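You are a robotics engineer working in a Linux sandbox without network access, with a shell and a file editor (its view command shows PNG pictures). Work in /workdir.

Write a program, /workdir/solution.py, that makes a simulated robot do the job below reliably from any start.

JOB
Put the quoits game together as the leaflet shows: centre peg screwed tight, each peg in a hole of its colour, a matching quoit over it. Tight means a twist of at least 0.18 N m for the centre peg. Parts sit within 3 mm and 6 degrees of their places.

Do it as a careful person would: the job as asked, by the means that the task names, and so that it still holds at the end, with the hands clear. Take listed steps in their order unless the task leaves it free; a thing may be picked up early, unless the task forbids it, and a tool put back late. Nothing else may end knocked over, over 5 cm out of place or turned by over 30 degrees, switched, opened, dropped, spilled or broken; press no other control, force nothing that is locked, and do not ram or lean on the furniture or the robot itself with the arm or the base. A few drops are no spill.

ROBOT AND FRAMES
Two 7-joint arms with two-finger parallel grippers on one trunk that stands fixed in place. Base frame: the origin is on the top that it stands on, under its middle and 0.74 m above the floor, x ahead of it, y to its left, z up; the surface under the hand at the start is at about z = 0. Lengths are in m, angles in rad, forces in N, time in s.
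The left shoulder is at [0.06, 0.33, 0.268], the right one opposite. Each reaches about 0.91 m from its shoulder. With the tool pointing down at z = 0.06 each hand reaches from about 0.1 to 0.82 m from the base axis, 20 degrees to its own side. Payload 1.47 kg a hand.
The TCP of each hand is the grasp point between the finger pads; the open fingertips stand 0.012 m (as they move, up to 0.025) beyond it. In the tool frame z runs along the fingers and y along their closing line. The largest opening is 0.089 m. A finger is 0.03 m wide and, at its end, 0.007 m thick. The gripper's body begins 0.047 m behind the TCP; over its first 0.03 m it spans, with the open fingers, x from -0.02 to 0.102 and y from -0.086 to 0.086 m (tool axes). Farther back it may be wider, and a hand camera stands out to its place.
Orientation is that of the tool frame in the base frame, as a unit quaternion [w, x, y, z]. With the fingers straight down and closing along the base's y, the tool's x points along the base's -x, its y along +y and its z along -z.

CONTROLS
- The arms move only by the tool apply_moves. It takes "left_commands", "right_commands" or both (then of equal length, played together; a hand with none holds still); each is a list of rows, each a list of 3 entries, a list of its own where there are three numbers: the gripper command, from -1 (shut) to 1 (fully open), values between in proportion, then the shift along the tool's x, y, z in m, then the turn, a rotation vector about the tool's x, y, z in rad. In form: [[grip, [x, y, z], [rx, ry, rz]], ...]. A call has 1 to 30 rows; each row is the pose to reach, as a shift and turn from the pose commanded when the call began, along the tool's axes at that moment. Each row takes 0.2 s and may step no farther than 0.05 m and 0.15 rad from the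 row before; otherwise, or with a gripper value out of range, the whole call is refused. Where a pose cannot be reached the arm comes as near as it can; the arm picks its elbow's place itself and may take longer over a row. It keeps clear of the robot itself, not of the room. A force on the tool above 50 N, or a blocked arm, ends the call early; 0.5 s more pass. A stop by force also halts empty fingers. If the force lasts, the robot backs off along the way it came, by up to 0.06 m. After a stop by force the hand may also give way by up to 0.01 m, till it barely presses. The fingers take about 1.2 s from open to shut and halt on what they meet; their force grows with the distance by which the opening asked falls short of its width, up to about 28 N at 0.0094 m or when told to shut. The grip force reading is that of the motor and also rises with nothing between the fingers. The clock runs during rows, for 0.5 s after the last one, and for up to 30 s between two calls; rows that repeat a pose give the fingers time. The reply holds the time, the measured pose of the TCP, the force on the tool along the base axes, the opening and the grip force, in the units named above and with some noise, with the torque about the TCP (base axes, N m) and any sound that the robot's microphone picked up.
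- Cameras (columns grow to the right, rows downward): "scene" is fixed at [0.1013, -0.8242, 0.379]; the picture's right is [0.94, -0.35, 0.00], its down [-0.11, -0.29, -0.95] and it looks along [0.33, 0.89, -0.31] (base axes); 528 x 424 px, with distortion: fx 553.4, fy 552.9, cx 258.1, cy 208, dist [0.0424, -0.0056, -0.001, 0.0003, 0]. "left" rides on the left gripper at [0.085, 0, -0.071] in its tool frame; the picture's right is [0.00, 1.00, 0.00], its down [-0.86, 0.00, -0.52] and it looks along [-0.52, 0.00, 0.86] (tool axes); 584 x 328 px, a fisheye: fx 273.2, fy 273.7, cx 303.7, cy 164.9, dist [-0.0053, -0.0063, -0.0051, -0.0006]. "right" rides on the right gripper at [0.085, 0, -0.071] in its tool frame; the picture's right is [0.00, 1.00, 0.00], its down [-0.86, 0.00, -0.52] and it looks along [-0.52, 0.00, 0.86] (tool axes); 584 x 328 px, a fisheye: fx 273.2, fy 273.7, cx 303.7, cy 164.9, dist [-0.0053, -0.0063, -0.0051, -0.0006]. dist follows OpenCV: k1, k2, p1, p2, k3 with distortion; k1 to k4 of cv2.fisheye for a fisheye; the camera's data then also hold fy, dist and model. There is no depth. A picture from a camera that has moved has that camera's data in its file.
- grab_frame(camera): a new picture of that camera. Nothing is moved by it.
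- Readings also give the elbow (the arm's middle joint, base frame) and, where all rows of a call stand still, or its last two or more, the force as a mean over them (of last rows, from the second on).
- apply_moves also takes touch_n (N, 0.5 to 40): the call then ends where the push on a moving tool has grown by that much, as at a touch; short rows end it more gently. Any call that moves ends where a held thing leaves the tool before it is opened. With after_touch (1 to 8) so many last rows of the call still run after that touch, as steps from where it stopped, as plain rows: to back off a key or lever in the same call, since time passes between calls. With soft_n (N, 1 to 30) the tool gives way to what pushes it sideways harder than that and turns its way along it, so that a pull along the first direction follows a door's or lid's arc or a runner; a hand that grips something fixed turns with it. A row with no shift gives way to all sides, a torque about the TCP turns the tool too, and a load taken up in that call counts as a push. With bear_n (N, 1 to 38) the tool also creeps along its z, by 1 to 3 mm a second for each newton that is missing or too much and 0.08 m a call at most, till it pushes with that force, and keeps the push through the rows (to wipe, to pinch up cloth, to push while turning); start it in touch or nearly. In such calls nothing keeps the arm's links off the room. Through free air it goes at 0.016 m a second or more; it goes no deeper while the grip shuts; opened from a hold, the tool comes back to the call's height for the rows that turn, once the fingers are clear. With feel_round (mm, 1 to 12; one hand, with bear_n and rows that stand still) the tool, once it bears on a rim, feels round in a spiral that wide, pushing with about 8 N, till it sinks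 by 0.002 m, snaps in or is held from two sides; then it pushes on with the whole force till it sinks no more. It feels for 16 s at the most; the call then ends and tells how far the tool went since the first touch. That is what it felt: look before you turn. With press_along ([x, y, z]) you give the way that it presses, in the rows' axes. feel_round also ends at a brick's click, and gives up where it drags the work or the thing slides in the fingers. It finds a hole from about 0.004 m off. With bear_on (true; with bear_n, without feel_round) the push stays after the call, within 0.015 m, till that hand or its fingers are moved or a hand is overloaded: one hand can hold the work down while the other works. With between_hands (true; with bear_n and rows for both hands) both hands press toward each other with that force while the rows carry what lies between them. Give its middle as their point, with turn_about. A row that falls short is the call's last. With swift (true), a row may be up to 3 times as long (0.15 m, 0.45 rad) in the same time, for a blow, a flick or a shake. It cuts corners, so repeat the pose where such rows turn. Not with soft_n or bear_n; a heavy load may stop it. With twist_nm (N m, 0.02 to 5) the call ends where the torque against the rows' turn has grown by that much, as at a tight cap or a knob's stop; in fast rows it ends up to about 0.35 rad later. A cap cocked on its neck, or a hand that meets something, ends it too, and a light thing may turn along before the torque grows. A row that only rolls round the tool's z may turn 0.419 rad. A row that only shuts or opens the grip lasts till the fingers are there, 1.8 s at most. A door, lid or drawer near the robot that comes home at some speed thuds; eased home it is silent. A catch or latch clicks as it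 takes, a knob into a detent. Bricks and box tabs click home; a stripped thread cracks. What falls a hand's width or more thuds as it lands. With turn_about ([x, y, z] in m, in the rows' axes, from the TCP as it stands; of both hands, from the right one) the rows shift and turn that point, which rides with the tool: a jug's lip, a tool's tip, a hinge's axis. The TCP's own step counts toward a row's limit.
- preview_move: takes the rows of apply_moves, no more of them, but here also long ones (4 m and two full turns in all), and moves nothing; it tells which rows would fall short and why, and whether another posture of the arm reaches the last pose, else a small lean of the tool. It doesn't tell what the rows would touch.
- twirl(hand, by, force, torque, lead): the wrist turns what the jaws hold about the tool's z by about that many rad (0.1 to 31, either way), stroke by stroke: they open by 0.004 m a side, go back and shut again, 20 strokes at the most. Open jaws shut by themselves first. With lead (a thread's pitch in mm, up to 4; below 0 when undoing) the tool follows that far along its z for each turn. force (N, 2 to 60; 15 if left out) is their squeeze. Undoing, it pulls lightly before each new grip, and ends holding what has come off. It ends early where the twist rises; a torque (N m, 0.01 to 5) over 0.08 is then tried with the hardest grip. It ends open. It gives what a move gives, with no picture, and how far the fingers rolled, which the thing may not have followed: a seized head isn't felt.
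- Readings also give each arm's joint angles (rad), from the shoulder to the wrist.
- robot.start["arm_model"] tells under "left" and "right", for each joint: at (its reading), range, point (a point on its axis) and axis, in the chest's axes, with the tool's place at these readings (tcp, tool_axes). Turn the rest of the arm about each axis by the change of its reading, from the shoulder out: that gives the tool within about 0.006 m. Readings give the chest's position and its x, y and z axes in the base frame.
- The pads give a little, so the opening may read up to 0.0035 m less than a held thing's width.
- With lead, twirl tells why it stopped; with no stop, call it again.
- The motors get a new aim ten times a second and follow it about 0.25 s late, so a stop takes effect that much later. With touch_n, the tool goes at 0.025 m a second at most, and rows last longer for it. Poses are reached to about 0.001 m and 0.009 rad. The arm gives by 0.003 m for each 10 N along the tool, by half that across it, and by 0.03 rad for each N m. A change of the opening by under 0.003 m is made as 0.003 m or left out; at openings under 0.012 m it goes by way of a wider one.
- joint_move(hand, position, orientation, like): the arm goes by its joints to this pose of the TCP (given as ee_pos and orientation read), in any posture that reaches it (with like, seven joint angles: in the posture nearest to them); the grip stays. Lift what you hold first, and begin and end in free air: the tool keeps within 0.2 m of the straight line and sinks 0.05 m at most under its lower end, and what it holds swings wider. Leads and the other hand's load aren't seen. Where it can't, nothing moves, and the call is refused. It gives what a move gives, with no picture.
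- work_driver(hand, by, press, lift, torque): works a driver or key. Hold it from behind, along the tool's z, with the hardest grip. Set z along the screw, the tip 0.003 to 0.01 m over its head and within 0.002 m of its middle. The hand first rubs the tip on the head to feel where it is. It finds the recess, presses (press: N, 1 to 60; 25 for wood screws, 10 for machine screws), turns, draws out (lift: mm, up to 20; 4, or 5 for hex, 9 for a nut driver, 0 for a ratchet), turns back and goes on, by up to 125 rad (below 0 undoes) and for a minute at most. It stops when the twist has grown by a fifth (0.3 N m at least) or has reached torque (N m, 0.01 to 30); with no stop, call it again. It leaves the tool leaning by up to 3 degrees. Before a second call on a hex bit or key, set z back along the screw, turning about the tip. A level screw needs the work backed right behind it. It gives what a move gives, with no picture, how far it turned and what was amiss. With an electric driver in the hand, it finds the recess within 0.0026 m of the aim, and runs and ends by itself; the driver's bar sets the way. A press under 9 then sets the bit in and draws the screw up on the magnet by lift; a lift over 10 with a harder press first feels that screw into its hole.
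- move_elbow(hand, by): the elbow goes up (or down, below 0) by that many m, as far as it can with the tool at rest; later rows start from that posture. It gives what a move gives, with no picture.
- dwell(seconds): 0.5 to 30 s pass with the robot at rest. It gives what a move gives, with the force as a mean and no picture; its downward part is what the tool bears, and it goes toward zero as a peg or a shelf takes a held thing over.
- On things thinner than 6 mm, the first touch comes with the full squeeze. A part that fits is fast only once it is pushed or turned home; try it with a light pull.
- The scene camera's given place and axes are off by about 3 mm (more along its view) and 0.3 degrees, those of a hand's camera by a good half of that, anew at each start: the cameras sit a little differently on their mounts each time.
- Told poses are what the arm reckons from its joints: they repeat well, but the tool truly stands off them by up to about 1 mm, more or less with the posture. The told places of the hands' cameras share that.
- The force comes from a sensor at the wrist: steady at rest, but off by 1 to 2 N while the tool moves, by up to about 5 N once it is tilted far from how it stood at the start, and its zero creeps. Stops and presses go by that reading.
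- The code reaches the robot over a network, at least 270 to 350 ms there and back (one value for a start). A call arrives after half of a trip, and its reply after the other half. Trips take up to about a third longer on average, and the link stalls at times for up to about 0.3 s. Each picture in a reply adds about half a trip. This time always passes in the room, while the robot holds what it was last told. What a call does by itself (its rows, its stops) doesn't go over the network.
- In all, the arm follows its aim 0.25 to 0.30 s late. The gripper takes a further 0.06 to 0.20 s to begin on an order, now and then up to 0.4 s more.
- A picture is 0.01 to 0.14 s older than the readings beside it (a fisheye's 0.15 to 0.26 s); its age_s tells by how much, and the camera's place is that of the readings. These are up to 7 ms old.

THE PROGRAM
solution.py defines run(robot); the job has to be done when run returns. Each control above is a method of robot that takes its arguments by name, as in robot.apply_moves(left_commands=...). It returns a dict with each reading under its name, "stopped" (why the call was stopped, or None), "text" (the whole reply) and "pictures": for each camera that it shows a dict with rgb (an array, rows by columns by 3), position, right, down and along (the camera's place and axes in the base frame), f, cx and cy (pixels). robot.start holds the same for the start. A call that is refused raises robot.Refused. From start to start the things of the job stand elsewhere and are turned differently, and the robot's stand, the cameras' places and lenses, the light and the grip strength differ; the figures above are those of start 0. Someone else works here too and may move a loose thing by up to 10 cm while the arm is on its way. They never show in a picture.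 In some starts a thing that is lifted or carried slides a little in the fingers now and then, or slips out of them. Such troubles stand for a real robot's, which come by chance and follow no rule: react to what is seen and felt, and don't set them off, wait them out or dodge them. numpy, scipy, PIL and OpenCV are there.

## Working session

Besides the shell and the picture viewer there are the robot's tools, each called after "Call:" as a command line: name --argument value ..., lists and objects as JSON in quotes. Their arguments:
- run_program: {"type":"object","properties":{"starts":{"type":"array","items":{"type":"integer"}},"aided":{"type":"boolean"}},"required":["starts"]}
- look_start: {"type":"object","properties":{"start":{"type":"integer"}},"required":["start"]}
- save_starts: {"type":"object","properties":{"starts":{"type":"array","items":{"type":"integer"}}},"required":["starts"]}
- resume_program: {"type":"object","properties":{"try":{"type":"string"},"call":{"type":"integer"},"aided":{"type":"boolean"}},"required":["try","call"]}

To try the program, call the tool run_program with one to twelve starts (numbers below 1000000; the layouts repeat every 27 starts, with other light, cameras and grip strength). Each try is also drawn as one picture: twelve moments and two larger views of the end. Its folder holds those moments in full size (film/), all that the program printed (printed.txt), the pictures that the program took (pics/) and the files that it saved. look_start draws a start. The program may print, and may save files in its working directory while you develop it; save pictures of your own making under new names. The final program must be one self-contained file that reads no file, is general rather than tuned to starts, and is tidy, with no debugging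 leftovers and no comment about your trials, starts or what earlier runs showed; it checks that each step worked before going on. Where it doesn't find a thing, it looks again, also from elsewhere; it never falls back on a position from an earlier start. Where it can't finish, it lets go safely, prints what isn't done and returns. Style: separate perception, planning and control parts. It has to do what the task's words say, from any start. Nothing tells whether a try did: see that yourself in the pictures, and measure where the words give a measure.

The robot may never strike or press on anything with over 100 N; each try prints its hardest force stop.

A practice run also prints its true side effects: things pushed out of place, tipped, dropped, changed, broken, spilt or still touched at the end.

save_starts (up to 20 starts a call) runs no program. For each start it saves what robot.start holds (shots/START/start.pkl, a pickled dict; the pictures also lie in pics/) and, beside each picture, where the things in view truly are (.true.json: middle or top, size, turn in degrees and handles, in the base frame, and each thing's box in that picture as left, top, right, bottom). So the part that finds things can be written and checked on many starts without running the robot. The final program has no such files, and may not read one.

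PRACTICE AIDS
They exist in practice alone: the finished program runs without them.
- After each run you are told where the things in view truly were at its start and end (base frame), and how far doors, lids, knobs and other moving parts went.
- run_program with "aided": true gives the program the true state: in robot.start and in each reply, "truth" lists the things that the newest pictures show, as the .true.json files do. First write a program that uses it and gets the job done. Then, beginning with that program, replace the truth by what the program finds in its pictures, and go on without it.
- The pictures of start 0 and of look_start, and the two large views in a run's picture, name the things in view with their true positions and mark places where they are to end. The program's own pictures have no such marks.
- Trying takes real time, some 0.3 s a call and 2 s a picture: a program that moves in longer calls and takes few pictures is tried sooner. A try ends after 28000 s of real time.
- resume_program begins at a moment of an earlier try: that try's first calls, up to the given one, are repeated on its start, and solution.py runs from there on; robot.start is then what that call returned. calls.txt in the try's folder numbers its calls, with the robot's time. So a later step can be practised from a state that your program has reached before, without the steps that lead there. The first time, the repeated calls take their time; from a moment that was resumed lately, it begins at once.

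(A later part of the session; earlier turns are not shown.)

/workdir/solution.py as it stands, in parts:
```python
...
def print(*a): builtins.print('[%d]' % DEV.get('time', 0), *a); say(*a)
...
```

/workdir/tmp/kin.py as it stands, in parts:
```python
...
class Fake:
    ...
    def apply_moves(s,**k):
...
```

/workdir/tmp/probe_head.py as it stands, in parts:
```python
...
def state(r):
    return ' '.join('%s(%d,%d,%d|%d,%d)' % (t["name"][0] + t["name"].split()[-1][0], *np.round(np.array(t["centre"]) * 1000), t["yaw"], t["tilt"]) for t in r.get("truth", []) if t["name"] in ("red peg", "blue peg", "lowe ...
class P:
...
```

```bash
cd /workdir; cat src/80_body.py src/55_scene.py; cat src/00_head.py
```

```text
# =============================================================================
# CONTROL
# =============================================================================

# ---- Plain moves ------------------------------------------------------------

class Body:
    """The robot: its newest readings, its cameras and its hands."""

    def __init__(self, robot):
        self.robot, self.readings, self.postures, self.heard_thud = robot, {}, {}, False
        self.arms = {name: Arm(robot.start, name) for name in HANDS}
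        self.hands = {name: Hand(self, name) for name in HANDS}
        self.mounts = {camera: np.eye(4) for camera in robot.start["pictures"]}
        self.depths = {camera: [] for camera in HANDS}
        self.note(robot.start)

    def note(self, reply):
        self.readings.update(reply)
        self.heard_thud |= "thud" in str(reply.get("heard"))
        self.postures.update({name: np.array(self.readings[f"{name}_joint angles"]) for name in HANDS})

    def command(self, control, **arguments):
        """Calls one of the robot's controls; returns why it was stopped, or None."""
        try:
            reply = getattr(self.robot, control)(**arguments)
        except self.robot.Refused as refusal:
            raise NoWay(f"a move was refused ({refusal})") from refusal
        self.note(reply)
        return reply["stopped"]

    def view(self, camera, picture=None):
        """A new picture, or the given one, with the robot itself left out."""
        view = View(picture or self.robot.grab_frame(camera=camera)["pictures"][camera], self.mounts[camera])
        for name, arm in self.arms.items():
            centres, radii = arm.spheres(self.postures[name], hand_balls(self.hands[name].gap))
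            view.hide(np.c_[centres[0], radii])
        view.hide(mast_balls())
        return view

    def refine_mount(self, camera, view, parts):
        """Corrects a camera's place along its view by the sizes of all close parts that it has shown so far."""
        mount, depths = self.mounts[camera], self.depths[camera]
        misfits = [depth_misfit(view, part) for part in parts if np.linalg.norm(part.middle - view.eye) < 0.3]
        depths += [mount[2, 3]] * (not depths) + [mount[2, 3] + misfit for misfit in misfits if misfit is not None]
        self.mounts[camera] = mount @ shift(z=np.median(depths) - mount[2, 3])

    def look_round(self):
        """Views from both hand cameras while the wrists roll through most of a turn."""
        wrists = {name: self.postures[name][6] * self.arms[name].signs[6] for name in HANDS}
        steps = {name: -np.copysign(min(1.56, (abs(wrist) + 2.85) / 3), wrist) for name, wrist in wrists.items()}
        views = {name: [] for name in HANDS}
        for _ in range(3):
            rows = {f"{name}_commands": self.hands[name].rows(np.zeros(3), steps[name] * UP, 4) for name in HANDS}
            self.command("apply_moves", twist_nm=1.5, **rows)
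            for name in HANDS:
                views[name].append(self.view(name))
        return views


class Hand:
    """One arm's readings and moves. Moves that are not meant to touch anything fail if they are stopped."""

    def __init__(self, body, name):
        self.body, self.name, self.grip_order = body, name, 1.0

    def reading(self, what):
        return self.body.readings[f"{self.name}_{what}"]

    @property
    def pose(self):
        pose = shift(*self.reading("ee_pos"))
        pose[:3, :3] = Rotation.from_quat(np.roll(self.reading("orientation"), -1)).as_matrix()
        return pose

    @property
    def posture(self):
        return self.body.postures[self.name]

    @property
    def gap(self):
        return self.reading("finger_gap")

    def rows(self, way, twist, count):
        """Even steps to a shift and turn along the tool's axes, and a row of rest."""
        shares = np.minimum(np.arange(1, count + 2) / count, 1)
        return [[self.grip_order, (share * way).tolist(), (share * twist).tolist()] for share in shares]

    def play(self, way, twist, count, **options):
        return self.body.command("apply_moves", **{f"{self.name}_commands": self.rows(way, twist, count)}, **options)

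    def go(self, pose, step, **options):
        relative = inverse(self.pose) @ pose
        way, twist = relative[:3, 3], rotvec(relative)
        count = int(max(np.linalg.norm(way) / step, np.linalg.norm(twist) / 0.1)) + 1
        return self.play(way, twist, min(count, 29), **options)

    def expect_free(self, stopped):
        if stopped:
            raise Trouble(f"the {self.name} arm was {stopped}")

    def move(self, pose):
        self.expect_free(self.go(pose, 0.025))

    def rise(self, height):
        self.move(shift(z=height) @ self.pose)

    def feel_toward(self, pose, force=5.0, step=0.005):
        """Goes toward a pose; returns whether it touched something on the way."""
        return bool(self.go(pose, step, touch_n=force))

    def roll(self, angle, step, **options):
        return self.play(np.zeros(3), angle * UP, int(abs(angle) / step) + 1, **options)

    def order_gap(self, gap):
        self.grip_order = float(np.clip(2 * gap / FULL_GAP - 1, -1, 1))

    def set_gap(self, gap):
        self.order_gap(gap)
        self.play(np.zeros(3), np.zeros(3), 1)

    def swing(self, posture, splits=3):
        """Goes straight in the joints to a posture; in shorter legs if the robot won't go there in one."""
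        pose = self.body.arms[self.name].tool(posture)[0]
        orientation = np.roll(Rotation.from_matrix(pose[:3, :3]).as_quat(), 1)
        try:
            self.expect_free(self.body.command("joint_move", hand=self.name, position=pose[:3, 3].tolist(),
                                               orientation=orientation.tolist(), like=posture.tolist()))
        except NoWay:
            if not splits:
                raise
            self.swing((self.posture + posture) / 2, splits - 1)
            self.swing(posture, splits - 1)
# ---- Keeping track of the parts ---------------------------------------------

def best_of(scored):
    return max(scored, key=lambda item: item[0])


def both_ways(peg):
    """A lying peg as it is, and turned end for end with its coloured length in the same place."""
    middle = peg.middle + (peg.kind == "peg") * TENON_LENGTH * peg.pose[:3, 2]
    return [peg, peg.at(lying_pose(peg, *middle[:2], np.arctan2(*-peg.pose[1::-1, 2])))]


def recognise(view, part):
    """Support for a part close to where it is expected, and the part as the picture shows it."""
    if part.kind == "bar":  # the rims of both discs are proof enough, also where most of the bar is hidden
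        support, found = fit_bar(view, part, BAR[2] * UP)
        rims = match_edges(view, found.pose, disc_outlines(part.colour), 2)
        if len(rims.points) > 46 and min(support, rims.support(found.pose)) > 0.75:
            return support, found
    fits = [(0.0, 0.0, part)]
    for way in both_ways(part) if part.lying else [part]:
        score, found = sharpen(view, way, turning=part.kind in ("bar", "holder") or part.lying)
        if score >= 0.12:
            support, found = fit_bar(view, found, BAR[2] * UP) if part.kind == "bar" else fit(view, found)
            fits.append((support * score ** 0.3, support, found))
    return best_of(fits)[1:]


def in_plain_view(view, part):
    distance = np.linalg.norm(part.middle - view.eye)
    share = view.sees(part.placed_balls()[:, :3]).mean()
    return distance < min(0.5, 1.7 * view.eye[2]) and share > (0.3 if part.kind == "bar" else 0.55)


def presence(view, parts):
    """The share of the parts' places that shows their colours; None if too little of them is in view."""
    shares, weight = view.sample(np.vstack([part.placed_balls()[:, :3] for part in parts]))
    colours = {part.colour for part in parts} | {"wood" for part in parts if not part.is_rod}
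    if np.mean(weight > 0) > 0.2:
        return shares[weight > 0][:, [COLOURS.index(colour) for colour in colours]].max(axis=1).mean()
    return None


def is_in_place(view, seat, found):
    """Whether a part sits as it should. Only a free view from above tells a quoit's place exactly."""
    tolerance = 0.003
    if found.kind == "quoit":
        slant = np.arccos(unit(view.eye - found.middle)[2])
        hidden = 1 - view.sees(carry(seat.pose, circle(DISC_RADIUS))).mean()
        tolerance = 0.0023 + 0.0003 * seat.refits + 0.003 * max(ramp(slant, 0.25, 0.6), ramp(hidden, 0.3, 0.7))
    square = found.kind != "bar" or abs(wrap(heading(found.pose) - heading(seat.pose), np.pi)) < np.radians(4)
    return square and lean(found.pose) < np.radians(6) and apart(found.pose, seat.pose) < tolerance


def overlap(part, other):
    ours, theirs = part.placed_balls(), other.placed_balls()
    return np.any(np.linalg.norm(ours[:, None, :3] - theirs[:, :3], axis=-1) < 0.8 * (ours[:, None, 3] + theirs[:, 3]))


def find_in_hand(view, part, tool):
    """Support for a held part, and the part as the picture shows it, also if it has slid in the fingers."""
    spreads = ROD_IN_HAND if part.is_rod else IN_HAND
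    pitches = np.array([0.08, 0.17, 0.3] + [0.42, 0.55, 0.7] * (part.kind == "bar"))
    swung = [tool @ shift(x, 0, z) @ turn(y=pitch) @ inverse(tool) @ part.pose
             for x, z, pitch in lattice([0, -0.008, 0.008], [0, 0.008], np.r_[0, pitches, -pitches])]
    elsewhere = [part.pose @ shift(x) for x in np.linspace(-0.1, 0.1, 21) if part.kind == "bar"]
    support, found = fit(view, part, spreads, tool)
    for poses in (swung, elsewhere):
        fits = [fit(view, part.at(pose), spreads, tool) for pose in poses if support < 0.6]
        support, found = best_of([(support, found)] + [item for item in fits if item[0] > support + 0.15])
    point = {"bar": BAR[2], "peg": TENON_LENGTH, "centre peg": 0.0}[part.kind] * UP
    risen = (found.pose @ inverse(part.pose) @ tool - tool)[2, 3]
    if abs(risen) < 0.007:  # the height in the fingers is known better than the picture tells it
        found = found.at(along_sight(view.eye, found.pose, point, carry(found.pose, point)[2] - risen))
    return support, found


def find_quoit_in_hand(view, quoit, tool, squeeze):
    """Like `find_in_hand`. The fingers flatten a quoit along their closing line; it can only slide across that."""
    level = flat_pose(*tool[:2, 3], np.arctan2(-tool[0, 1], tool[1, 1]))
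    flattened = tool @ np.diag([1, 1 - QUOIT_GIVE * squeeze, 1, 1]) @ inverse(tool) @ quoit.pose
    fits = [fit(view, quoit.at(shift(*x * level[:3, 0]) @ flattened), (0.006, 0.002, 0, 0, 0, 0), level)
            for x in (0, -0.008, 0.008)]
    support, found = best_of(fits[:1] + [item for item in fits if item[0] > fits[0][0] + 0.1])
    slide = (found.pose - flattened)[:3, 3] @ level[:3, 0]
    return support, quoit.at(shift(*slide * level[:3, 0]) @ quoit.pose)


class Scene:
    """What is known of the room and the parts: which are found, where they are and which are in place."""

    def __init__(self, room):
        self.room, self.parts, self.held, self.handled = room, [], None, set()
        self.missing = game_parts()
        self.lower, self.upper, self.centre = self.missing[:3]
        self.seats = seats_of(self.lower, self.upper)
        self.holder = Part("holder", "brown", np.eye(4))
        self.missing.insert(0, self.holder)

    @property
    def built(self):
        return [seat.part for seat in self.seats if seat.part]

    @property
    def loose(self):
        return [part for part in self.parts if part not in self.built + [self.held, self.holder]]

    def lose(self, part):
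        if part in self.parts:
            self.parts.remove(part)
            self.missing.append(part)

    def relocate(self, part, pose):
        """Gives a part a new pose; what is built on a bar goes with it."""
        if part not in self.built or part.kind != "bar":
            part.pose = pose
            return
        part.pose = nearest_same(part, pose, part.pose)
        other = self.upper if part is self.lower else self.lower
        if other in self.built:
            askew = wrap(heading(other.pose) - heading(pose) - np.pi / 2, np.pi)
            other.pose = flat_pose(*pose[:2, 3], heading(other.pose) - askew + np.clip(askew, -NOTCH_PLAY, NOTCH_PLAY))
        for seat in self.seats[2:]:
            if seat.part:
                seat.part.pose = seat.pose

    def candidates(self, colour_map, part, least):
        """Where a missing part may be, as (score, part), the best first."""
        ways = [part.at(np.eye(4) if part.lying or part.pose[2, 3] > 0.01 else shift(z=part.pose[2, 3]))]
        ways += [part.at(lying_pose(part))] if part.is_rod else []
        ways += [part.at(shift(z=BAR[2]))] if part.kind == "quoit" and self.upper in self.built else []
        found = [item for way in ways for item in search(colour_map, self.room, way, least)]
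        if part.kind == "peg" and self.holder in self.parts:
            in_holes = [sharpen(colour_map, part.at(self.holder.pose @ shift(x, 0, PEG_FOOT)), False) for x in HOLDER_HOLES]
            found = [item for item in found if item[1].lying or not self.over_holder(item[1], 0.02)]
            found += [(score if part in self.handled else np.sqrt(score), peg) for score, peg in in_holes if score > least / 2]
        found.sort(key=lambda item: -item[0])
        alike = [other for other in self.parts if other is not part and (other.kind, other.colour) == (part.kind, part.colour)]
        return [(score, candidate) for score, candidate in found if not any(overlap(candidate, other) for other in alike)
                and (not on_the_cross(candidate) or apart(candidate.pose, self.lower.pose) < BAR[0] / 2)]

    def take_stock(self, views):
        """Looks for the missing parts; returns points at which a closer look may find the rest."""
        colour_map, hints = ColourMap(views, self.room.table[:3, 3], 0.82, 0.004), []
        for part in list(self.missing):
            found = self.candidates(colour_map, part, 0.12)
            if found and found[0][0] > 0.36:
                self.relocate(part, found[0][1].pose)
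                self.missing.remove(part)
                self.parts.append(part)
                self.adopt(part)
            else:
                hints += [candidate.middle for _, candidate in found[:2]]
        weight = ndimage.uniform_filter(np.minimum(colour_map.sheet(1)[..., -1], 8), 15)[::10, ::10].ravel()
        places = lattice(colour_map.xs[::10], colour_map.ys[::10], [0])
        last_seen = [part.middle * [1, 1, 0] for part in self.missing if part is not self.holder] or [np.zeros(3)]
        places = places[np.argsort(weight + 12 * np.linalg.norm(places[:, None] - last_seen, axis=-1).min(axis=1))]
        return hints + list(places[self.room.openness(places, 0.03) > 0.03])

    def adopt(self, part):
        """A peg that is found standing at a free hole of the cross can only stand in that hole."""
        for seat in self.seats[2:7] if self.upper in self.built and not part.lying else ():
            if seat.name == part.name and not seat.part and apart(seat.pose, part.pose) < 0.01:
                seat.part, part.pose = part, seat.pose

    def track(self, view, wanted=None):
        """Brings the poses of the flat parts, and of the wanted one, up to date; returns those that the picture shows."""
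        view = view.without([self.held] if self.held else [])
        bare = view.without([part for part in self.built if part.kind != "bar"])
        seen = []
        for part in sorted(self.parts, key=lambda part: part is wanted):
            own = bare if part in self.built else view
            passed_over = part is self.held or part.kind != "bar" and (part in self.built or part.is_rod and not part.lying)
            if part not in self.parts or part is not wanted and (passed_over or not in_plain_view(own, part)):
                continue
            support, found = self.find_on_cross(view, part, part) if on_the_cross(part) else recognise(own, part)
            if support < 0.5:
                support, found = self.find_moved(view, part, 0.85 if part is wanted else 0.6)
            if support >= 0.5:
                if part is self.holder and np.abs(nearest_same(part, found.pose, part.pose) - part.pose).max() > 0.15:
                    self.lose_pegs_in_holder()
                self.relocate(part, found.pose)
                seen.append(part)
        return seen

    def find_moved(self, view, part, doubt):
        """Like `recognise`, for a part that somebody may have moved, with all that is built on it.

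        It has to show less than `doubt` at its old place, and clearly more at the new one.
        """
        whole = self.built if part in self.built else [part]
        before = presence(view, whole)
        if before is None or before > doubt:
            return 0.0, part
        view = view.without([other for other in self.parts if other.colour == part.colour and other.kind != "bar" and other not in whole])
        for _, candidate in self.candidates(ColourMap([view], part.middle, 0.28, 0.003), part, 0.3):
            support, found = recognise(view, candidate)
            move = found.pose @ inverse(part.pose)
            after = presence(view, [other.at(move @ other.pose) for other in whole]) or 0.0
            if support > 0.6 and after > max(before + 0.15, 0.7) and np.linalg.norm(found.middle - part.middle) < 0.2:
                return support, found
        return 0.0, part

    def lose_pegs_in_holder(self):
        for part in self.loose:
            if part.kind == "peg" and self.over_holder(part):
                self.lose(part)

    def over_holder(self, part, margin=0.0):
        local = np.abs(carry(inverse(self.holder.pose), part.middle)) - margin
        return self.holder in self.parts and local[0] < HOLDER[0] / 2 and local[1] < HOLDER[1] / 2

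    def measure_seat(self, view, seat):
        """Fits the bar that carries a seat, and at a peg's hole the disc round it, to a close picture."""
        view = view.without([part for part in self.parts if part is self.held or part.is_rod or part.kind == "quoit"])
        x = HOLE_OFFSET * np.sign(seat.local[0, 3])
        support, bar = fit_bar(view, seat.bar, np.array([x, 0, BAR[2]]), (5, 3, 2, 2))
        if support > 0.5 and x:
            _, bar = fit(view, bar, (0.001, 0.001, 0, 0, 0, 0), reaches=(2, 2), outlines=disc_outlines(bar.colour, [x]))
        if support > 0.5:
            self.relocate(seat.bar, bar.pose)
        return support > 0.5

    def sees_seat(self, view, seat):
        """Measures a seat as well as the picture allows; returns whether it shows the seat's bar, or the cross."""
        return (self.measure_seat(view, seat) or seat.bar in self.track(view, seat.bar)
                or len(self.built) > 2 and (presence(view.without([self.held] if self.held else []), self.built) or 0.0) > 0.8)

    def find_on_cross(self, view, part, expected):
        """Support for a peg or quoit close to where it is expected on the cross, and the part as the picture shows it."""
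        view = view.without([other for other in self.built if other.is_rod and other is not part])
        outlines = [outline.where(~self.lost_against_bars(view, carry(expected.pose, outline.points), outline.colours))
                    for outline in outlines_of(view, expected)]
        spreads = (0.0005, 0.0005, 0, 0.04, 0.04, 0) if part.is_rod else (0.01, 0.01, 0, 0, 0, 0)
        return fit(view, expected, spreads, expected.pose, (10, 6, 3, 2, 2), outlines)

    def lost_against_bars(self, view, points, colours):
        """Which points of an outline lie in front of wood or of a disc that has the outline's own colour."""
        behind = view.eye + (points - view.eye) * (view.eye[2] - BAR[2]) / (view.eye[2] - points[:, 2:])
        x, y, _ = np.abs([carry(inverse(bar.pose), behind) for bar in (self.lower, self.upper)]).transpose(2, 0, 1)
        if "wood" in colours:
            return np.any((x < BAR[0] / 2 + 0.002) & (y < BAR[1] / 2 + 0.002), axis=0)
        return np.any(np.hypot(x - HOLE_OFFSET, y) < DISC_RADIUS + 0.002, axis=0)

    def find_seated(self, view, seat):
        """Support for the part of a seat, and the part as the picture shows it."""
        expected = seat.part.at(seat.pose)
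        if expected.kind == "bar":
            return recognise(view.without([other for other in self.built if other.kind != "bar"]), expected)
        return self.find_on_cross(view, seat.part, expected)
"""Assembles the quoits game with two arms and their hand cameras.

The file has four parts:
  MODELS      sizes of the game's parts, and the arms' kinematics and shapes
  PERCEPTION  colours, search for the parts and the room, exact poses from edges
  PLANNING    clearances, postures, paths, grasps and the place to build on
  CONTROL     moves, checked steps and the order of the job

Lengths are in m, angles in rad, forces in N. A pose is a 4 x 4 matrix, in the
base frame unless its name says otherwise.
"""
import copy
from contextlib import suppress
from dataclasses import dataclass, field, replace

import cv2
import numpy as np
from scipy import ndimage
from scipy.spatial.transform import Rotation

HANDS = ("left", "right")
UP = np.array([0.0, 0.0, 1.0])


class Trouble(Exception):
    """A step could not be done, or did not work."""


class NoWay(Trouble):
    """An arm has no free way to where it should go, or the robot refuses it."""


# =============================================================================
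# MODELS
# =============================================================================

def wrap(angle, period=2 * np.pi):
    return (angle + period / 2) % period - period / 2


def unit(vector):
    return vector / (np.linalg.norm(vector, axis=-1, keepdims=True) + 1e-12)


def shift(x=0.0, y=0.0, z=0.0):
    pose = np.eye(4)
    pose[:3, 3] = x, y, z
    return pose


def turn(x=0.0, y=0.0, z=0.0):
    pose = np.eye(4)
    pose[:3, :3] = Rotation.from_rotvec([x, y, z]).as_matrix()
    return pose


def flat_pose(x, y, yaw=0.0, z=0.0):
    return shift(x, y, z) @ turn(z=yaw)


def inverse(pose):
    return np.linalg.inv(pose)


def carry(pose, points):
    """Points given in a pose's frame, in the frame that the pose is given in."""
    return np.asarray(points, float) @ pose[:3, :3].T + pose[:3, 3]


def rotvec(pose):
    return Rotation.from_matrix(pose[..., :3, :3]).as_rotvec()


def heading(pose):
    return np.arctan2(pose[1, 0], pose[0, 0])


def lean(pose):
    """Angle between a pose's z and the vertical."""
    return np.arccos(np.clip(pose[2, 2], -1, 1))


def apart(pose, other):
    """Distance between two poses, seen from above."""
    return np.hypot(*(pose[:2, 3] - other[:2, 3]))


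def circle(radius, z=0.0, count=24, x=0.0):
    angles = np.arange(count) * 2 * np.pi / count
    return np.c_[x + radius * np.cos(angles), radius * np.sin(angles), np.full(count, z)]


def lattice(xs, ys, zs):
    return np.stack(np.meshgrid(xs, ys, zs, indexing="ij"), -1).reshape(-1, 3).astype(float)


def balls(points, radius):
    """Spheres as rows of x, y, z and radius."""
    points = np.atleast_2d(points)
    return np.c_[points, np.full(len(points), radius)]


def moved_balls(pose, spheres):
    return np.c_[carry(pose, spheres[:, :3]), spheres[:, 3]]
```

```bash
cd /workdir; ls runs | tail -15; grep -n -A60 "SCREW" runs/033_start128/diag.txt | grep -E "roll|twist|SCREW" | head -70
```

```text
030_start102
031_start102
032_start102
033_start128
033_start129
033_start130
033_start131
033_start132
033_start133
033_start134
033_start135
033_start136
033_start137
033_start138
033_start139
55:[ 180 p22 c80] SCREW
58-[ 202 p24 c90]    roll 4.40  [478.1, 275.4, 96.5] F [-3.5, 2.3, 9.5] M [0.0, 0.1, 0.02] 0.0248
60-[ 217 p25 c97]    roll 4.40  [479.6, 275.5, 95.8] F [-3.6, 1.8, 9.8] M [-0.01, 0.08, 0.02] 0.0245
62-[ 231 p26 c104]    roll 4.40  [481.4, 275.7, 95.2] F [-4.3, 1.3, 10.0] M [-0.02, 0.09, 0.0] 0.0248
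64-[ 246 p27 c111]    roll 4.40  [484.9, 276.8, 95.4] F [-1.1, 2.7, 8.3] M [-0.05, -0.05, 0.01] 0.0248
66-[ 261 p28 c118]    roll 4.40  [485.7, 276.4, 96.2] F [-3.5, 2.1, 9.5] M [0.03, 0.07, 0.0] 0.0248
69-[ 274 p29 c125]    roll 4.40 stop [487.3, 277.4, 95.3] F [-0.9, 0.9, -0.2] M [0.04, -0.04, -0.04] 0.0248
71-[ 284 p30 c132]    roll 0.04  [488.0, 277.1, 96.5] F [-5.0, 0.5, 8.9] M [-0.02, 0.03, 0.11] 0.0245
72-[ 285 p30 c133]    roll 0.04  [488.3, 277.0, 96.4] F [-2.3, -0.1, 7.6] M [-0.03, 0.03, 0.19] 0.0248
73-[ 287 p30 c134]    roll 0.04  [488.7, 276.6, 96.4] F [-2.6, -0.2, 7.3] M [-0.05, -0.03, 0.18] 0.0248
74-[ 288 p30 c135]    roll 0.04  [489.0, 276.4, 96.2] F [-2.9, -0.2, 7.6] M [0.0, 0.01, 0.16] 0.0248
75-[ 290 p30 c136]    roll 0.04  [489.1, 276.3, 96.1] F [-2.4, -0.3, 7.3] M [-0.03, -0.05, 0.14] 0.0248
76-[ 291 p30 c137]    roll 0.04  [489.0, 276.2, 95.9] F [-1.6, -0.2, 8.7] M [-0.04, -0.06, 0.14] 0.0248
77-[ 293 p30 c138]    roll 0.04  [489.0, 276.1, 95.6] F [-1.5, -0.1, 8.2] M [-0.03, -0.02, 0.12] 0.0248
78-[ 294 p30 c139]    roll 0.04  [489.2, 276.0, 95.3] F [-0.5, -0.1, 6.5] M [-0.03, -0.06, 0.11] 0.0248
79-[ 296 p30 c140]    roll 0.04  [489.2, 275.9, 95.0] F [-0.4, 0.1, 6.4] M [-0.03, -0.03, 0.08] 0.0248
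80-[ 297 p30 c141]    roll 0.04  [489.2, 275.8, 94.8] F [-0.9, -1.3, 6.5] M [-0.1, -0.05, 0.08] 0.0248
81-[ 299 p30 c142]    roll 0.04  [489.0, 275.8, 94.5] F [-1.9, -1.3, 8.6] M [-0.05, 0.03, 0.12] 0.0245
82-[ 300 p30 c143]    roll 0.04  [489.1, 275.7, 94.2] F [-1.8, -1.4, 8.5] M [-0.04, -0.04, 0.18] 0.0248
83-[ 302 p30 c144]    roll 0.04  [489.1, 275.6, 94.0] F [-0.8, -1.6, 6.5] M [-0.05, -0.07, 0.17] 0.0248
84-[ 303 p30 c145]    roll 0.04  [489.2, 275.2, 94.0] F [-1.1, -1.7, 6.9] M [-0.02, -0.04, 0.2] 0.0248
85-[ 303 p30 c145]   twist 0.21
88-[ 313 p31 c152]    roll 4.40 stop [489.4, 277.7, 96.1] F [-0.8, 0.8, -0.1] M [0.01, -0.11, -0.01] 0.0248
90-[ 323 p32 c159]    roll 0.04  [489.3, 278.5, 97.9] F [-4.7, 0.7, 8.8] M [-0.04, 0.05, 0.13] 0.0248
91-[ 325 p32 c160]    roll 0.04  [489.5, 278.4, 97.8] F [-4.4, 0.4, 8.6] M [-0.05, 0.03, 0.16] 0.0248
92-[ 326 p32 c161]    roll 0.04  [489.7, 278.4, 97.6] F [-4.1, 0.3, 8.5] M [-0.02, 0.07, 0.14] 0.0248
93-[ 328 p32 c162]    roll 0.04  [489.9, 278.2, 97.4] F [-2.4, 0.0, 7.5] M [-0.03, 0.02, 0.16] 0.0248
94-[ 329 p32 c163]    roll 0.04  [490.1, 278.1, 97.3] F [-2.5, 0.2, 7.3] M [-0.06, 0.0, 0.15] 0.0248
95-[ 330 p32 c164]    roll 0.04  [490.3, 277.8, 97.0] F [-2.6, 0.1, 7.5] M [-0.03, -0.01, 0.12] 0.0248
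96-[ 332 p32 c165]    roll 0.04  [490.5, 277.6, 96.9] F [-2.5, 0.3, 7.2] M [-0.05, 0.0, 0.11] 0.0248
97-[ 333 p32 c166]    roll 0.04  [490.5, 277.4, 96.6] F [-0.6, 0.3, 6.4] M [-0.05, -0.07, 0.09] 0.0248
98-[ 335 p32 c167]    roll 0.04  [490.7, 277.6, 96.3] F [-1.9, -1.2, 8.5] M [-0.08, 0.0, 0.07] 0.0248
99-[ 336 p32 c168]    roll 0.04  [490.8, 277.5, 96.1] F [-2.1, -1.2, 8.8] M [-0.03, -0.05, 0.1] 0.0248
100-[ 338 p32 c169]    roll 0.04  [490.8, 277.4, 95.8] F [-1.1, -1.4, 6.7] M [-0.01, -0.06, 0.13] 0.0245
101-[ 339 p32 c170]    roll 0.04  [490.7, 277.1, 95.3] F [-0.8, -1.5, 6.6] M [-0.12, -0.01, 0.18] 0.0248
102-[ 341 p32 c171]    roll 0.04  [490.8, 277.0, 95.0] F [-0.7, -2.0, 6.5] M [0.0, -0.03, 0.2] 0.0248
103-[ 342 p32 c172]    roll 0.04  [490.7, 276.9, 95.0] F [-2.1, -1.7, 9.0] M [-0.07, 0.02, 0.17] 0.0248
104-[ 342 p32 c172]   twist 0.23
```

```bash
cd /workdir; for d in runs/033_* runs/026_* runs/022_*; do echo -n "$d: "; grep -E "  twist" $d/diag.txt | awk '{printf "%s ", $NF}'; grep -A3 "TAKE centre" $d/diag.txt | grep took | tail -1; echo; done | grep -v '^$'; ls runs/033_start128
```

```text
runs/033_start128: 0.21 0.23 [ 159 p19 c67]   took True 0.0248 19.7
runs/033_start129: 0.25 [ 197 p19 c82]   took True 0.0247 24.9
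runs/033_start130: 0.32 [ 204 p19 c82]   took True 0.0248 28.0
runs/033_start131: 0.28 [ 197 p20 c81]   took True 0.0248 28.2
runs/033_start132: [ 187 p19 c79]   took True 0.0244 27.8
runs/033_start133: 0.30 [ 234 p22 c93]   took True 0.0249 27.9
runs/033_start134: 0.33 [ 261 p21 c100]   took True 0.0245 28.3
runs/033_start135: 0.35 [ 177 p19 c75]   took True 0.0248 28.0
runs/033_start136: 0.15 0.27 [ 264 p25 c115]   took True 0.0248 28.1
runs/033_start137: 0.27 [ 169 p19 c77]   took True 0.0248 23.0
runs/033_start138: 0.27 [ 192 p20 c78]   took True 0.0245 27.5
runs/033_start139: 0.19 0.33 [ 276 p23 c101]   took True 0.0248 28.0
runs/026_start101: 
runs/026_start102: 0.31 [ 190 p19 c77]   took True 0.0248 27.7
runs/026_start103: 0.29 [ 211 p20 c86]   took True 0.025 23.7
runs/026_start104: 0.28 [ 222 p22 c90]   took True 0.0248 27.9
runs/026_start105: 0.26 [ 185 p19 c76]   took True 0.0249 27.7
runs/026_start106: 0.33 [ 226 p22 c93]   took True 0.0244 28.1
runs/026_start107: 0.38 [ 246 p22 c96]   took True 0.0247 28.2
runs/026_start108: 0.34 [ 206 p20 c83]   took True 0.0248 26.5
runs/026_start109: 0.37 [ 207 p20 c76]   took True 0.0248 28.1
runs/026_start112: 0.29 [ 270 p23 c100]   took True 0.0244 27.7
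runs/026_start114: 0.27 [ 188 p19 c73]   took True 0.0244 27.3
runs/026_start115: 0.23 [ 170 p19 c71]   took True 0.0248 21.6
runs/022_start100: 0.36 [ 186 p19 c72]   took True 0.0248 28.1
runs/022_start83: 0.23 [ 171 p19 c77]   took True 0.0244 21.7
runs/022_start84: 0.17 0.28 [ 274 p25 c110]   took True 0.0248 26.9
runs/022_start86: 0.26 [ 208 p22 c90]   took True 0.0249 27.8
runs/022_start89: 0.29 [ 177 p20 c83]   took True 0.0248 27.6
runs/022_start90: 0.25 [ 163 p19 c70]   took True 0.0248 22.4
runs/022_start92: 0.41 [ 174 p20 c82]   took True 0.0244 28.3
runs/022_start93: 0.33 [ 209 p22 c90]   took True 0.0248 27.6
runs/022_start95: 0.29 [ 215 p22 c88]   took True 0.0247 28.1
runs/022_start96: 0.31 [ 199 p19 c85]   took True 0.0245 28.2
runs/022_start97: 0.28 [ 206 p22 c89]   took True 0.0248 27.5
runs/022_start99: 0.30 [ 196 p25 c93]   took True 0.025 27.7
calls.txt
diag.txt
film
film.png
log.pkl
pics
printed.txt
solution.py
```

```bash
cd /workdir; cat tmp/probe_head.py; sed -n 120,135p runs/033_start128/calls.txt | cut -c1-200; grep -n "def turning" -A22 src/60_plan.py; grep -n "STROKE\|^OPENING\|^RELEASE\|^LIFT\|^CENTRE\|^COLLAR" src/*.py | head -20; sed -n 84,110p runs/033_start128/diag.txt | cut -c1-150 | grep -v roll
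```

```text
import numpy as np
from scipy.spatial.transform import Rotation
def state(r):
    return ' '.join('%s(%d,%d,%d|%d,%d)' % (t["name"][0] + t["name"].split()[-1][0], *np.round(np.array(t["centre"]) * 1000), t["yaw"], t["tilt"]) for t in r.get("truth", []) if t["name"] in ("red peg", "blue peg", "lower bar", "upper bar", "centre peg"))
class P:
    def __init__(s, robot, hand="right"):
        s.r, s.h = robot, hand; s.last = robot.start; s.grip = -1
    def move(s, d, n=1, **k):
        R = Rotation.from_quat(np.roll(s.last[s.h + "_orientation"], -1)).as_matrix(); d = R.T @ d
        s.last = s.r.apply_moves(**{s.h + "_commands": [[s.grip, (d * min((i + 1) / n, 1)).tolist(), [0, 0, 0]] for i in range(n + 1)]}, **k)
        return s.last
    def show(s):
        print(s.last["time_s"], s.last[s.h + "_ee_pos"][2], s.last[s.h + "_wrist_force"], s.last.get("heard", ""), state(s.r.grab_frame(camera=s.h)))
    def dwell(s, t):
        s.last = s.r.dwell(seconds=t)
    def tool(s):
        return Rotation.from_quat(np.roll(s.last[s.h + "_orientation"], -1)).as_matrix(), np.array(s.last[s.h + "_ee_pos"])
    def goto(s, R1, p1, n, **k):
        R, p = s.tool(); d = R.T @ (p1 - p); w = Rotation.from_matrix(R.T @ R1).as_rotvec()
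        s.last = s.r.apply_moves(**{s.h + "_commands": [[s.grip, (d * min((i + 1) / n, 1)).tolist(), (w * min((i + 1) / n, 1)).tolist()] for i in range(n + 1)]}, **k)
    def brief(s, tag=""):
        T = s.r.grab_frame(camera=s.h)["truth"]
        q = min([t for t in T if "quoit" in t["name"]], key=lambda t: np.linalg.norm(np.array(t["centre"]) - s.last[s.h + "_ee_pos"]))
        print(tag, s.last[s.h + "_ee_pos"][2], s.last[s.h + "_wrist_force"], s.last.get("heard", ""), 'Q', q["centre"], q["tilt"], state({"truth": [t for t in T if t["name"] in ("lower bar", "red peg")]}))
        return max(t["tilt"] for t in T if t["name"] in ("red peg", "blue peg")) > 5
120 263.3 s apply_moves
121 266.5 s apply_moves
122 266.8 s grab_frame
123 268.7 s apply_moves
124 270.3 s apply_moves
125 274.5 s apply_moves
126 275.8 s apply_moves
127 277.1 s apply_moves
128 278.7 s apply_moves
129 279.1 s grab_frame
130 280.8 s apply_moves
131 282.4 s apply_moves
132 283.9 s apply_moves
133 285.4 s apply_moves
134 286.8 s apply_moves
135 288.4 s apply_moves
396:    def turning(self, peg, parts=None):
397-        """The way to hold the centre peg from above with room for a whole stroke."""
398-        return cheapest(self.placing(hand, peg, grips_of(peg)[0][1], [peg.pose], parts, STROKE / 2) for hand in HANDS)
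399-
400-    def transfer(self, part, goals, hands=HANDS, parts=None, fitting=True):
401-        """The best way to take a part with which the same hand can bring it to one of the goals."""
402-        best = None
403-        for cost, grip in grips_of(part):
404-            for hand in hands if shows_fit(part, grip) or not fitting else ():
405-                if best and best.cost < cost + (2.0 if part.kind == "quoit" else 0.5):
406-                    return best
407-                pick = self.picking(hand, part, grip, parts)
408-                place = pick and self.placing(hand, part, grip, goals, parts)
409-                if place:
410-                    trail = self.whole_trail(pick, place)
411-                    best = cheapest([best, replace(pick, cost=cost + pick.cost + place.cost, trail=trail)])
412-        return best
413-
414-    def whole_trail(self, pick, place):
415-        """As much of a transfer as the other arm can keep clear of in one rest."""
416-        both = np.vstack([pick.trail, place.trail])
417-        for trail in (np.vstack([both, np.linspace(pick.posture, place.posture, 7)]), both):
418-            if self.parks_beside(pick.hand, trail, pick.tool_balls):
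src/20_parts.py:14:CENTRE_LENGTH, CENTRE_RADIUS, COLLAR_LENGTH, COLLAR_RADIUS = 0.117, 0.013, 0.018, 0.015
src/60_plan.py:8:OPENING = {"bar": 0.066, "quoit": 0.032, "peg": 0.038, "centre peg": 0.046}
src/60_plan.py:9:RELEASE = {"bar": 0.058, "quoit": 0.021, "peg": 0.032, "centre peg": 0.04}
src/60_plan.py:11:LIFT = 0.105
src/60_plan.py:12:STROKE = 4.4  # how far the wrist turns the centre peg at a time
src/60_plan.py:398:        return cheapest(self.placing(hand, peg, grips_of(peg)[0][1], [peg.pose], parts, STROKE / 2) for hand in HANDS)
src/70_site.py:53:        spin = STROKE / 2 if part.kind == "centre peg" else 0.0
src/85_work.py:365:            take_hold(-STROKE / 2)
src/85_work.py:366:            stiff = hand.roll(STROKE, 0.25, bear_n=9, twist_nm=0.12)
[ 303 p30 c145]   twist 0.21
[ 308 p31 c149]   track h[1.5,0.7,0.0]y0.1 ub[1.6,-0.2,-0.0]y-0.2 rq[2.0,-0.3,0.0] lb[1.6,-0.2,0.0]y0.5
[ 313 p31 c152]    STOP apply_moves stopped in row 3 (left hand): the torque grew by the amount asked; the commanded pose is now the measured one
[ 318 p32 c156]   track ub[0.4,0.1,0.0]y0.1 lb[0.4,-0.9,-0.0]y-0.1
[ 342 p32 c172]   twist 0.23
[ 347 p32 c175] TAKE red peg left cost 0.2 at [0.664 0.363 0.055] tilt 0 q [-0.1  0.5  0.   1.5 -0.   1.2  0.3]
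[ 350 p33 c178]   track ub[0.4,0.2,-0.0]y0.0 rp[-0.4,-0.5,-0.0]
[ 362 p33 c182]   took True 0.0177 19.9
[ 362 p33 c182]  BRING [[0.442, 0.181], [0.537, 0.375]]
[ 364 p34 c184]   in hand 0.88 d [0.9, 0.9, -0.0] rot [-0.0, 0.0, 0.0] origin moved [0.9, 0.9, -0.0] [1.0,-0.9,0.0]
[ 364 p34 c184]   track lb[1.6,-0.2,0.0]y-0.2 ub[1.6,-0.2,0.0]y-0.2
```

```bash
cd /workdir; cat > tmp/pr_tw.py <<'E'
def run(robot):
    p = P(robot, "left"); h = "left"
    def rows(d, a, n): return [[p.grip, [0, 0, d * min((i + 1) / n, 1)], [0, 0, a * min((i + 1) / n, 1)]] for i in range(n + 1)]
    def go(d, a, n, **k):
        p.last = robot.apply_moves(left_commands=rows(d, a, n), **k); return p.last
    def gap(g):
        p.grip = 2 * g / 0.089 - 1; go(0, 0, 1)
    def series(tag, n=14, step=0.04, **k):
        z = p.last[h + "_moment"][2]; out = []; z0 = p.last[h + "_ee_pos"][2]
        for _ in range(n):
            r = go(0, step, 2, **k); out.append(round(r[h + "_moment"][2] - z, 2))
        print(tag, "zero", z, out, "z", z0, r[h + "_ee_pos"][2], "F", r[h + "_wrist_force"], r[h + "_grip_force"], state(robot.grab_frame(camera=h)))
    def release():
        p.grip = 2 * 0.04 / 0.089 - 1; go(-0.005, 0, 1); gap(0.04); print("  open M", p.last[h + "_moment"], p.last[h + "_ee_pos"])
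    def back(z):
        go(0, -0.56, 3); go(p.last[h + "_ee_pos"][2] - z, 0, 3)
    print(state(robot.grab_frame(camera=h)), p.last[h + "_ee_pos"], p.last[h + "_finger_gap"])
    series("bear3", bear_n=3)
    release(); back(0.097); gap(0)
    series("nobear")
    release(); back(0.097)
    r = go(0.02, 0, 15, touch_n=4); print("palm", r["stopped"], r[h + "_ee_pos"], r[h + "_wrist_force"])
    gap(0); print(p.last[h + "_wrist_force"])
    series("palm12", bear_n=12)
    release(); release(); back(0.097)
    r = go(0.02, 0, 15, touch_n=4); print("palm", r["stopped"], r[h + "_ee_pos"], r[h + "_wrist_force"])
    gap(0); print(p.last[h + "_wrist_force"])
    series("palm20", bear_n=20)
    release()
E
cat tmp/probe_head.py tmp/pr_tw.py > solution.py
```

```text
(no output)
```

Call:
resume_program --try "033_start128" --call 131 --aided true

```text
start 128: the program ran to its end; ended at 399 s after 82 calls; force stops 0; side effects: quoit post is still touched; picture: runs/034_start128/film.png
truly, at the start (base frame, m): lower bar middle [0.434, 0.219, 0.016], turned -123.0 degrees; upper bar middle [0.561, 0.565, 0.01], turned -86.0 degrees; blue peg middle [0.727, 0.439, 0.055], turned -129.0 degrees; blue quoit middle [0.249, -0.051, 0.007], turned -40.0 degrees; red peg middle [0.696, 0.4, 0.055], turned -129.0 degrees; red quoit middle [0.11, 0.102, 0.007], turned 72.0 degrees; red peg middle [0.664, 0.361, 0.055], turned -129.0 degrees; red quoit middle [0.294, 0.256, 0.007], turned 142.0 degrees; blue peg middle [0.633, 0.322, 0.055], turned -129.0 degrees; blue quoit middle [0.144, -0.168, 0.007], turned -113.0 degrees; centre peg middle [0.302, 0.436, 0.014], turned 180.0 degrees; leaflet middle [0.555, -0.024, 0.133], turned -139.0 degrees
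truly, at the end (base frame, m): lower bar middle [0.491, 0.277, 0.016], turned -143.0 degrees; upper bar middle [0.49, 0.277, 0.01], turned -53.0 degrees; blue peg middle [0.727, 0.439, 0.055], turned -129.0 degrees; blue quoit middle [0.249, -0.051, 0.007], turned -40.0 degrees; red peg middle [0.696, 0.4, 0.055], turned -129.0 degrees; red quoit middle [0.11, 0.102, 0.007], turned 72.0 degrees; red peg middle [0.664, 0.361, 0.055], turned -129.0 degrees; red quoit middle [0.294, 0.256, 0.007], turned 142.0 degrees; blue peg middle [0.633, 0.322, 0.055], turned -129.0 degrees; blue quoit middle [0.144, -0.168, 0.007], turned -113.0 degrees; centre peg middle [0.491, 0.277, 0.079], turned -63.0 degrees; peg holder middle [0.68, 0.38, 0.011], turned -129.0 degrees; leaflet middle [0.555, -0.024, 0.133], turned -139.0 degrees
lb(487,277,16|-117,0) ub(487,277,10|-26,0) bp(727,439,55|-129,0) rp(696,400,55|-129,0) rp(664,361,55|-129,0) bp(633,322,55|-129,0) cp(487,277,79|-27,0) [0.4878, 0.2769, 0.0968] 0.0245
bear3 zero -0.01 [0.17, 0.11, 0.2, 0.22, 0.21, 0.13, 0.15, 0.14, 0.12, 0.1, 0.1, 0.15, 0.2, 0.23] z 0.0968 0.0961 F [-0.4, 0.0, 3.1] 20.4 lb(486,277,16|-118,0) ub(486,277,10|-28,0) bp(727,439,55|-129,0) rp(696,400,55|-129,0) rp(664,361,55|-129,0) bp(633,322,55|-129,0) cp(486,277,79|-31,0)
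  open M [-0.03, -0.08, -0.02] [0.4874, 0.2764, 0.1]
nobear zero -0.08 [0.2, 0.21, 0.17, 0.25, 0.14, 0.15, 0.17, 0.2, 0.12, 0.11, 0.11, 0.21, 0.09, 0.09] z 0.0979 0.0977 F [-0.7, 0.0, -0.1] 20.1 lb(486,278,16|-141,0) ub(485,278,10|-50,0) bp(727,439,55|-129,0) rp(696,400,55|-129,0) rp(664,361,55|-129,0) bp(633,322,55|-129,0) cp(486,278,79|-54,0)
  open M [0.03, -0.1, -0.04] [0.4882, 0.2767, 0.1023]
palm stopped in row 8 (left hand): the force on the tool changed by as much as was asked; the commanded pose now lies on the row's line, as far along as the tool got [0.4876, 0.2763, 0.0908] [-0.9, 0.1, 0.8]
[-0.4, -0.1, -0.2]
palm12 zero 0.03 [-0.1, 0.06, 0.15, 0.11, 0.11, 0.07, 0.13, 0.3, 0.28, 0.28, -0.09, 0.26, 0.15, 0.26] z 0.0909 0.0905 F [-1.7, -1.1, 11.8] 20.0 lb(488,278,16|-142,0) ub(487,279,10|-51,0) bp(727,439,55|-129,0) rp(696,400,55|-129,0) rp(664,361,55|-129,0) bp(633,322,55|-129,0) cp(488,278,79|-59,0)
  open M [0.02, 0.07, -0.01] [0.4895, 0.2759, 0.0906]
  open M [-0.04, -0.05, -0.02] [0.4872, 0.2761, 0.0936]
palm stopped in row 7 (left hand): the force on the tool changed by as much as was asked; the commanded pose now lies on the row's line, as far along as the tool got [0.4876, 0.2769, 0.0906] [-1.3, 0.1, 0.9]
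[0.1, 0.6, 0.3]
palm20 zero 0.03 [-0.14, -0.01, 0.0, 0.19, 0.12, 0.19, 0.17, 0.0, 0.23, 0.29, -0.18, -0.14, -0.08, 0.31] z 0.0907 0.0903 F [-3.2, -0.2, 20.6] 20.2 lb(491,277,16|-143,0) ub(490,277,10|-53,0) bp(727,439,55|-129,0) rp(696,400,55|-129,0) rp(664,361,55|-129,0) bp(633,322,55|-129,0) cp(491,277,79|-62,0)
  open M [0.02, 0.15, 0.02] [0.4922, 0.2756, 0.0903]
```

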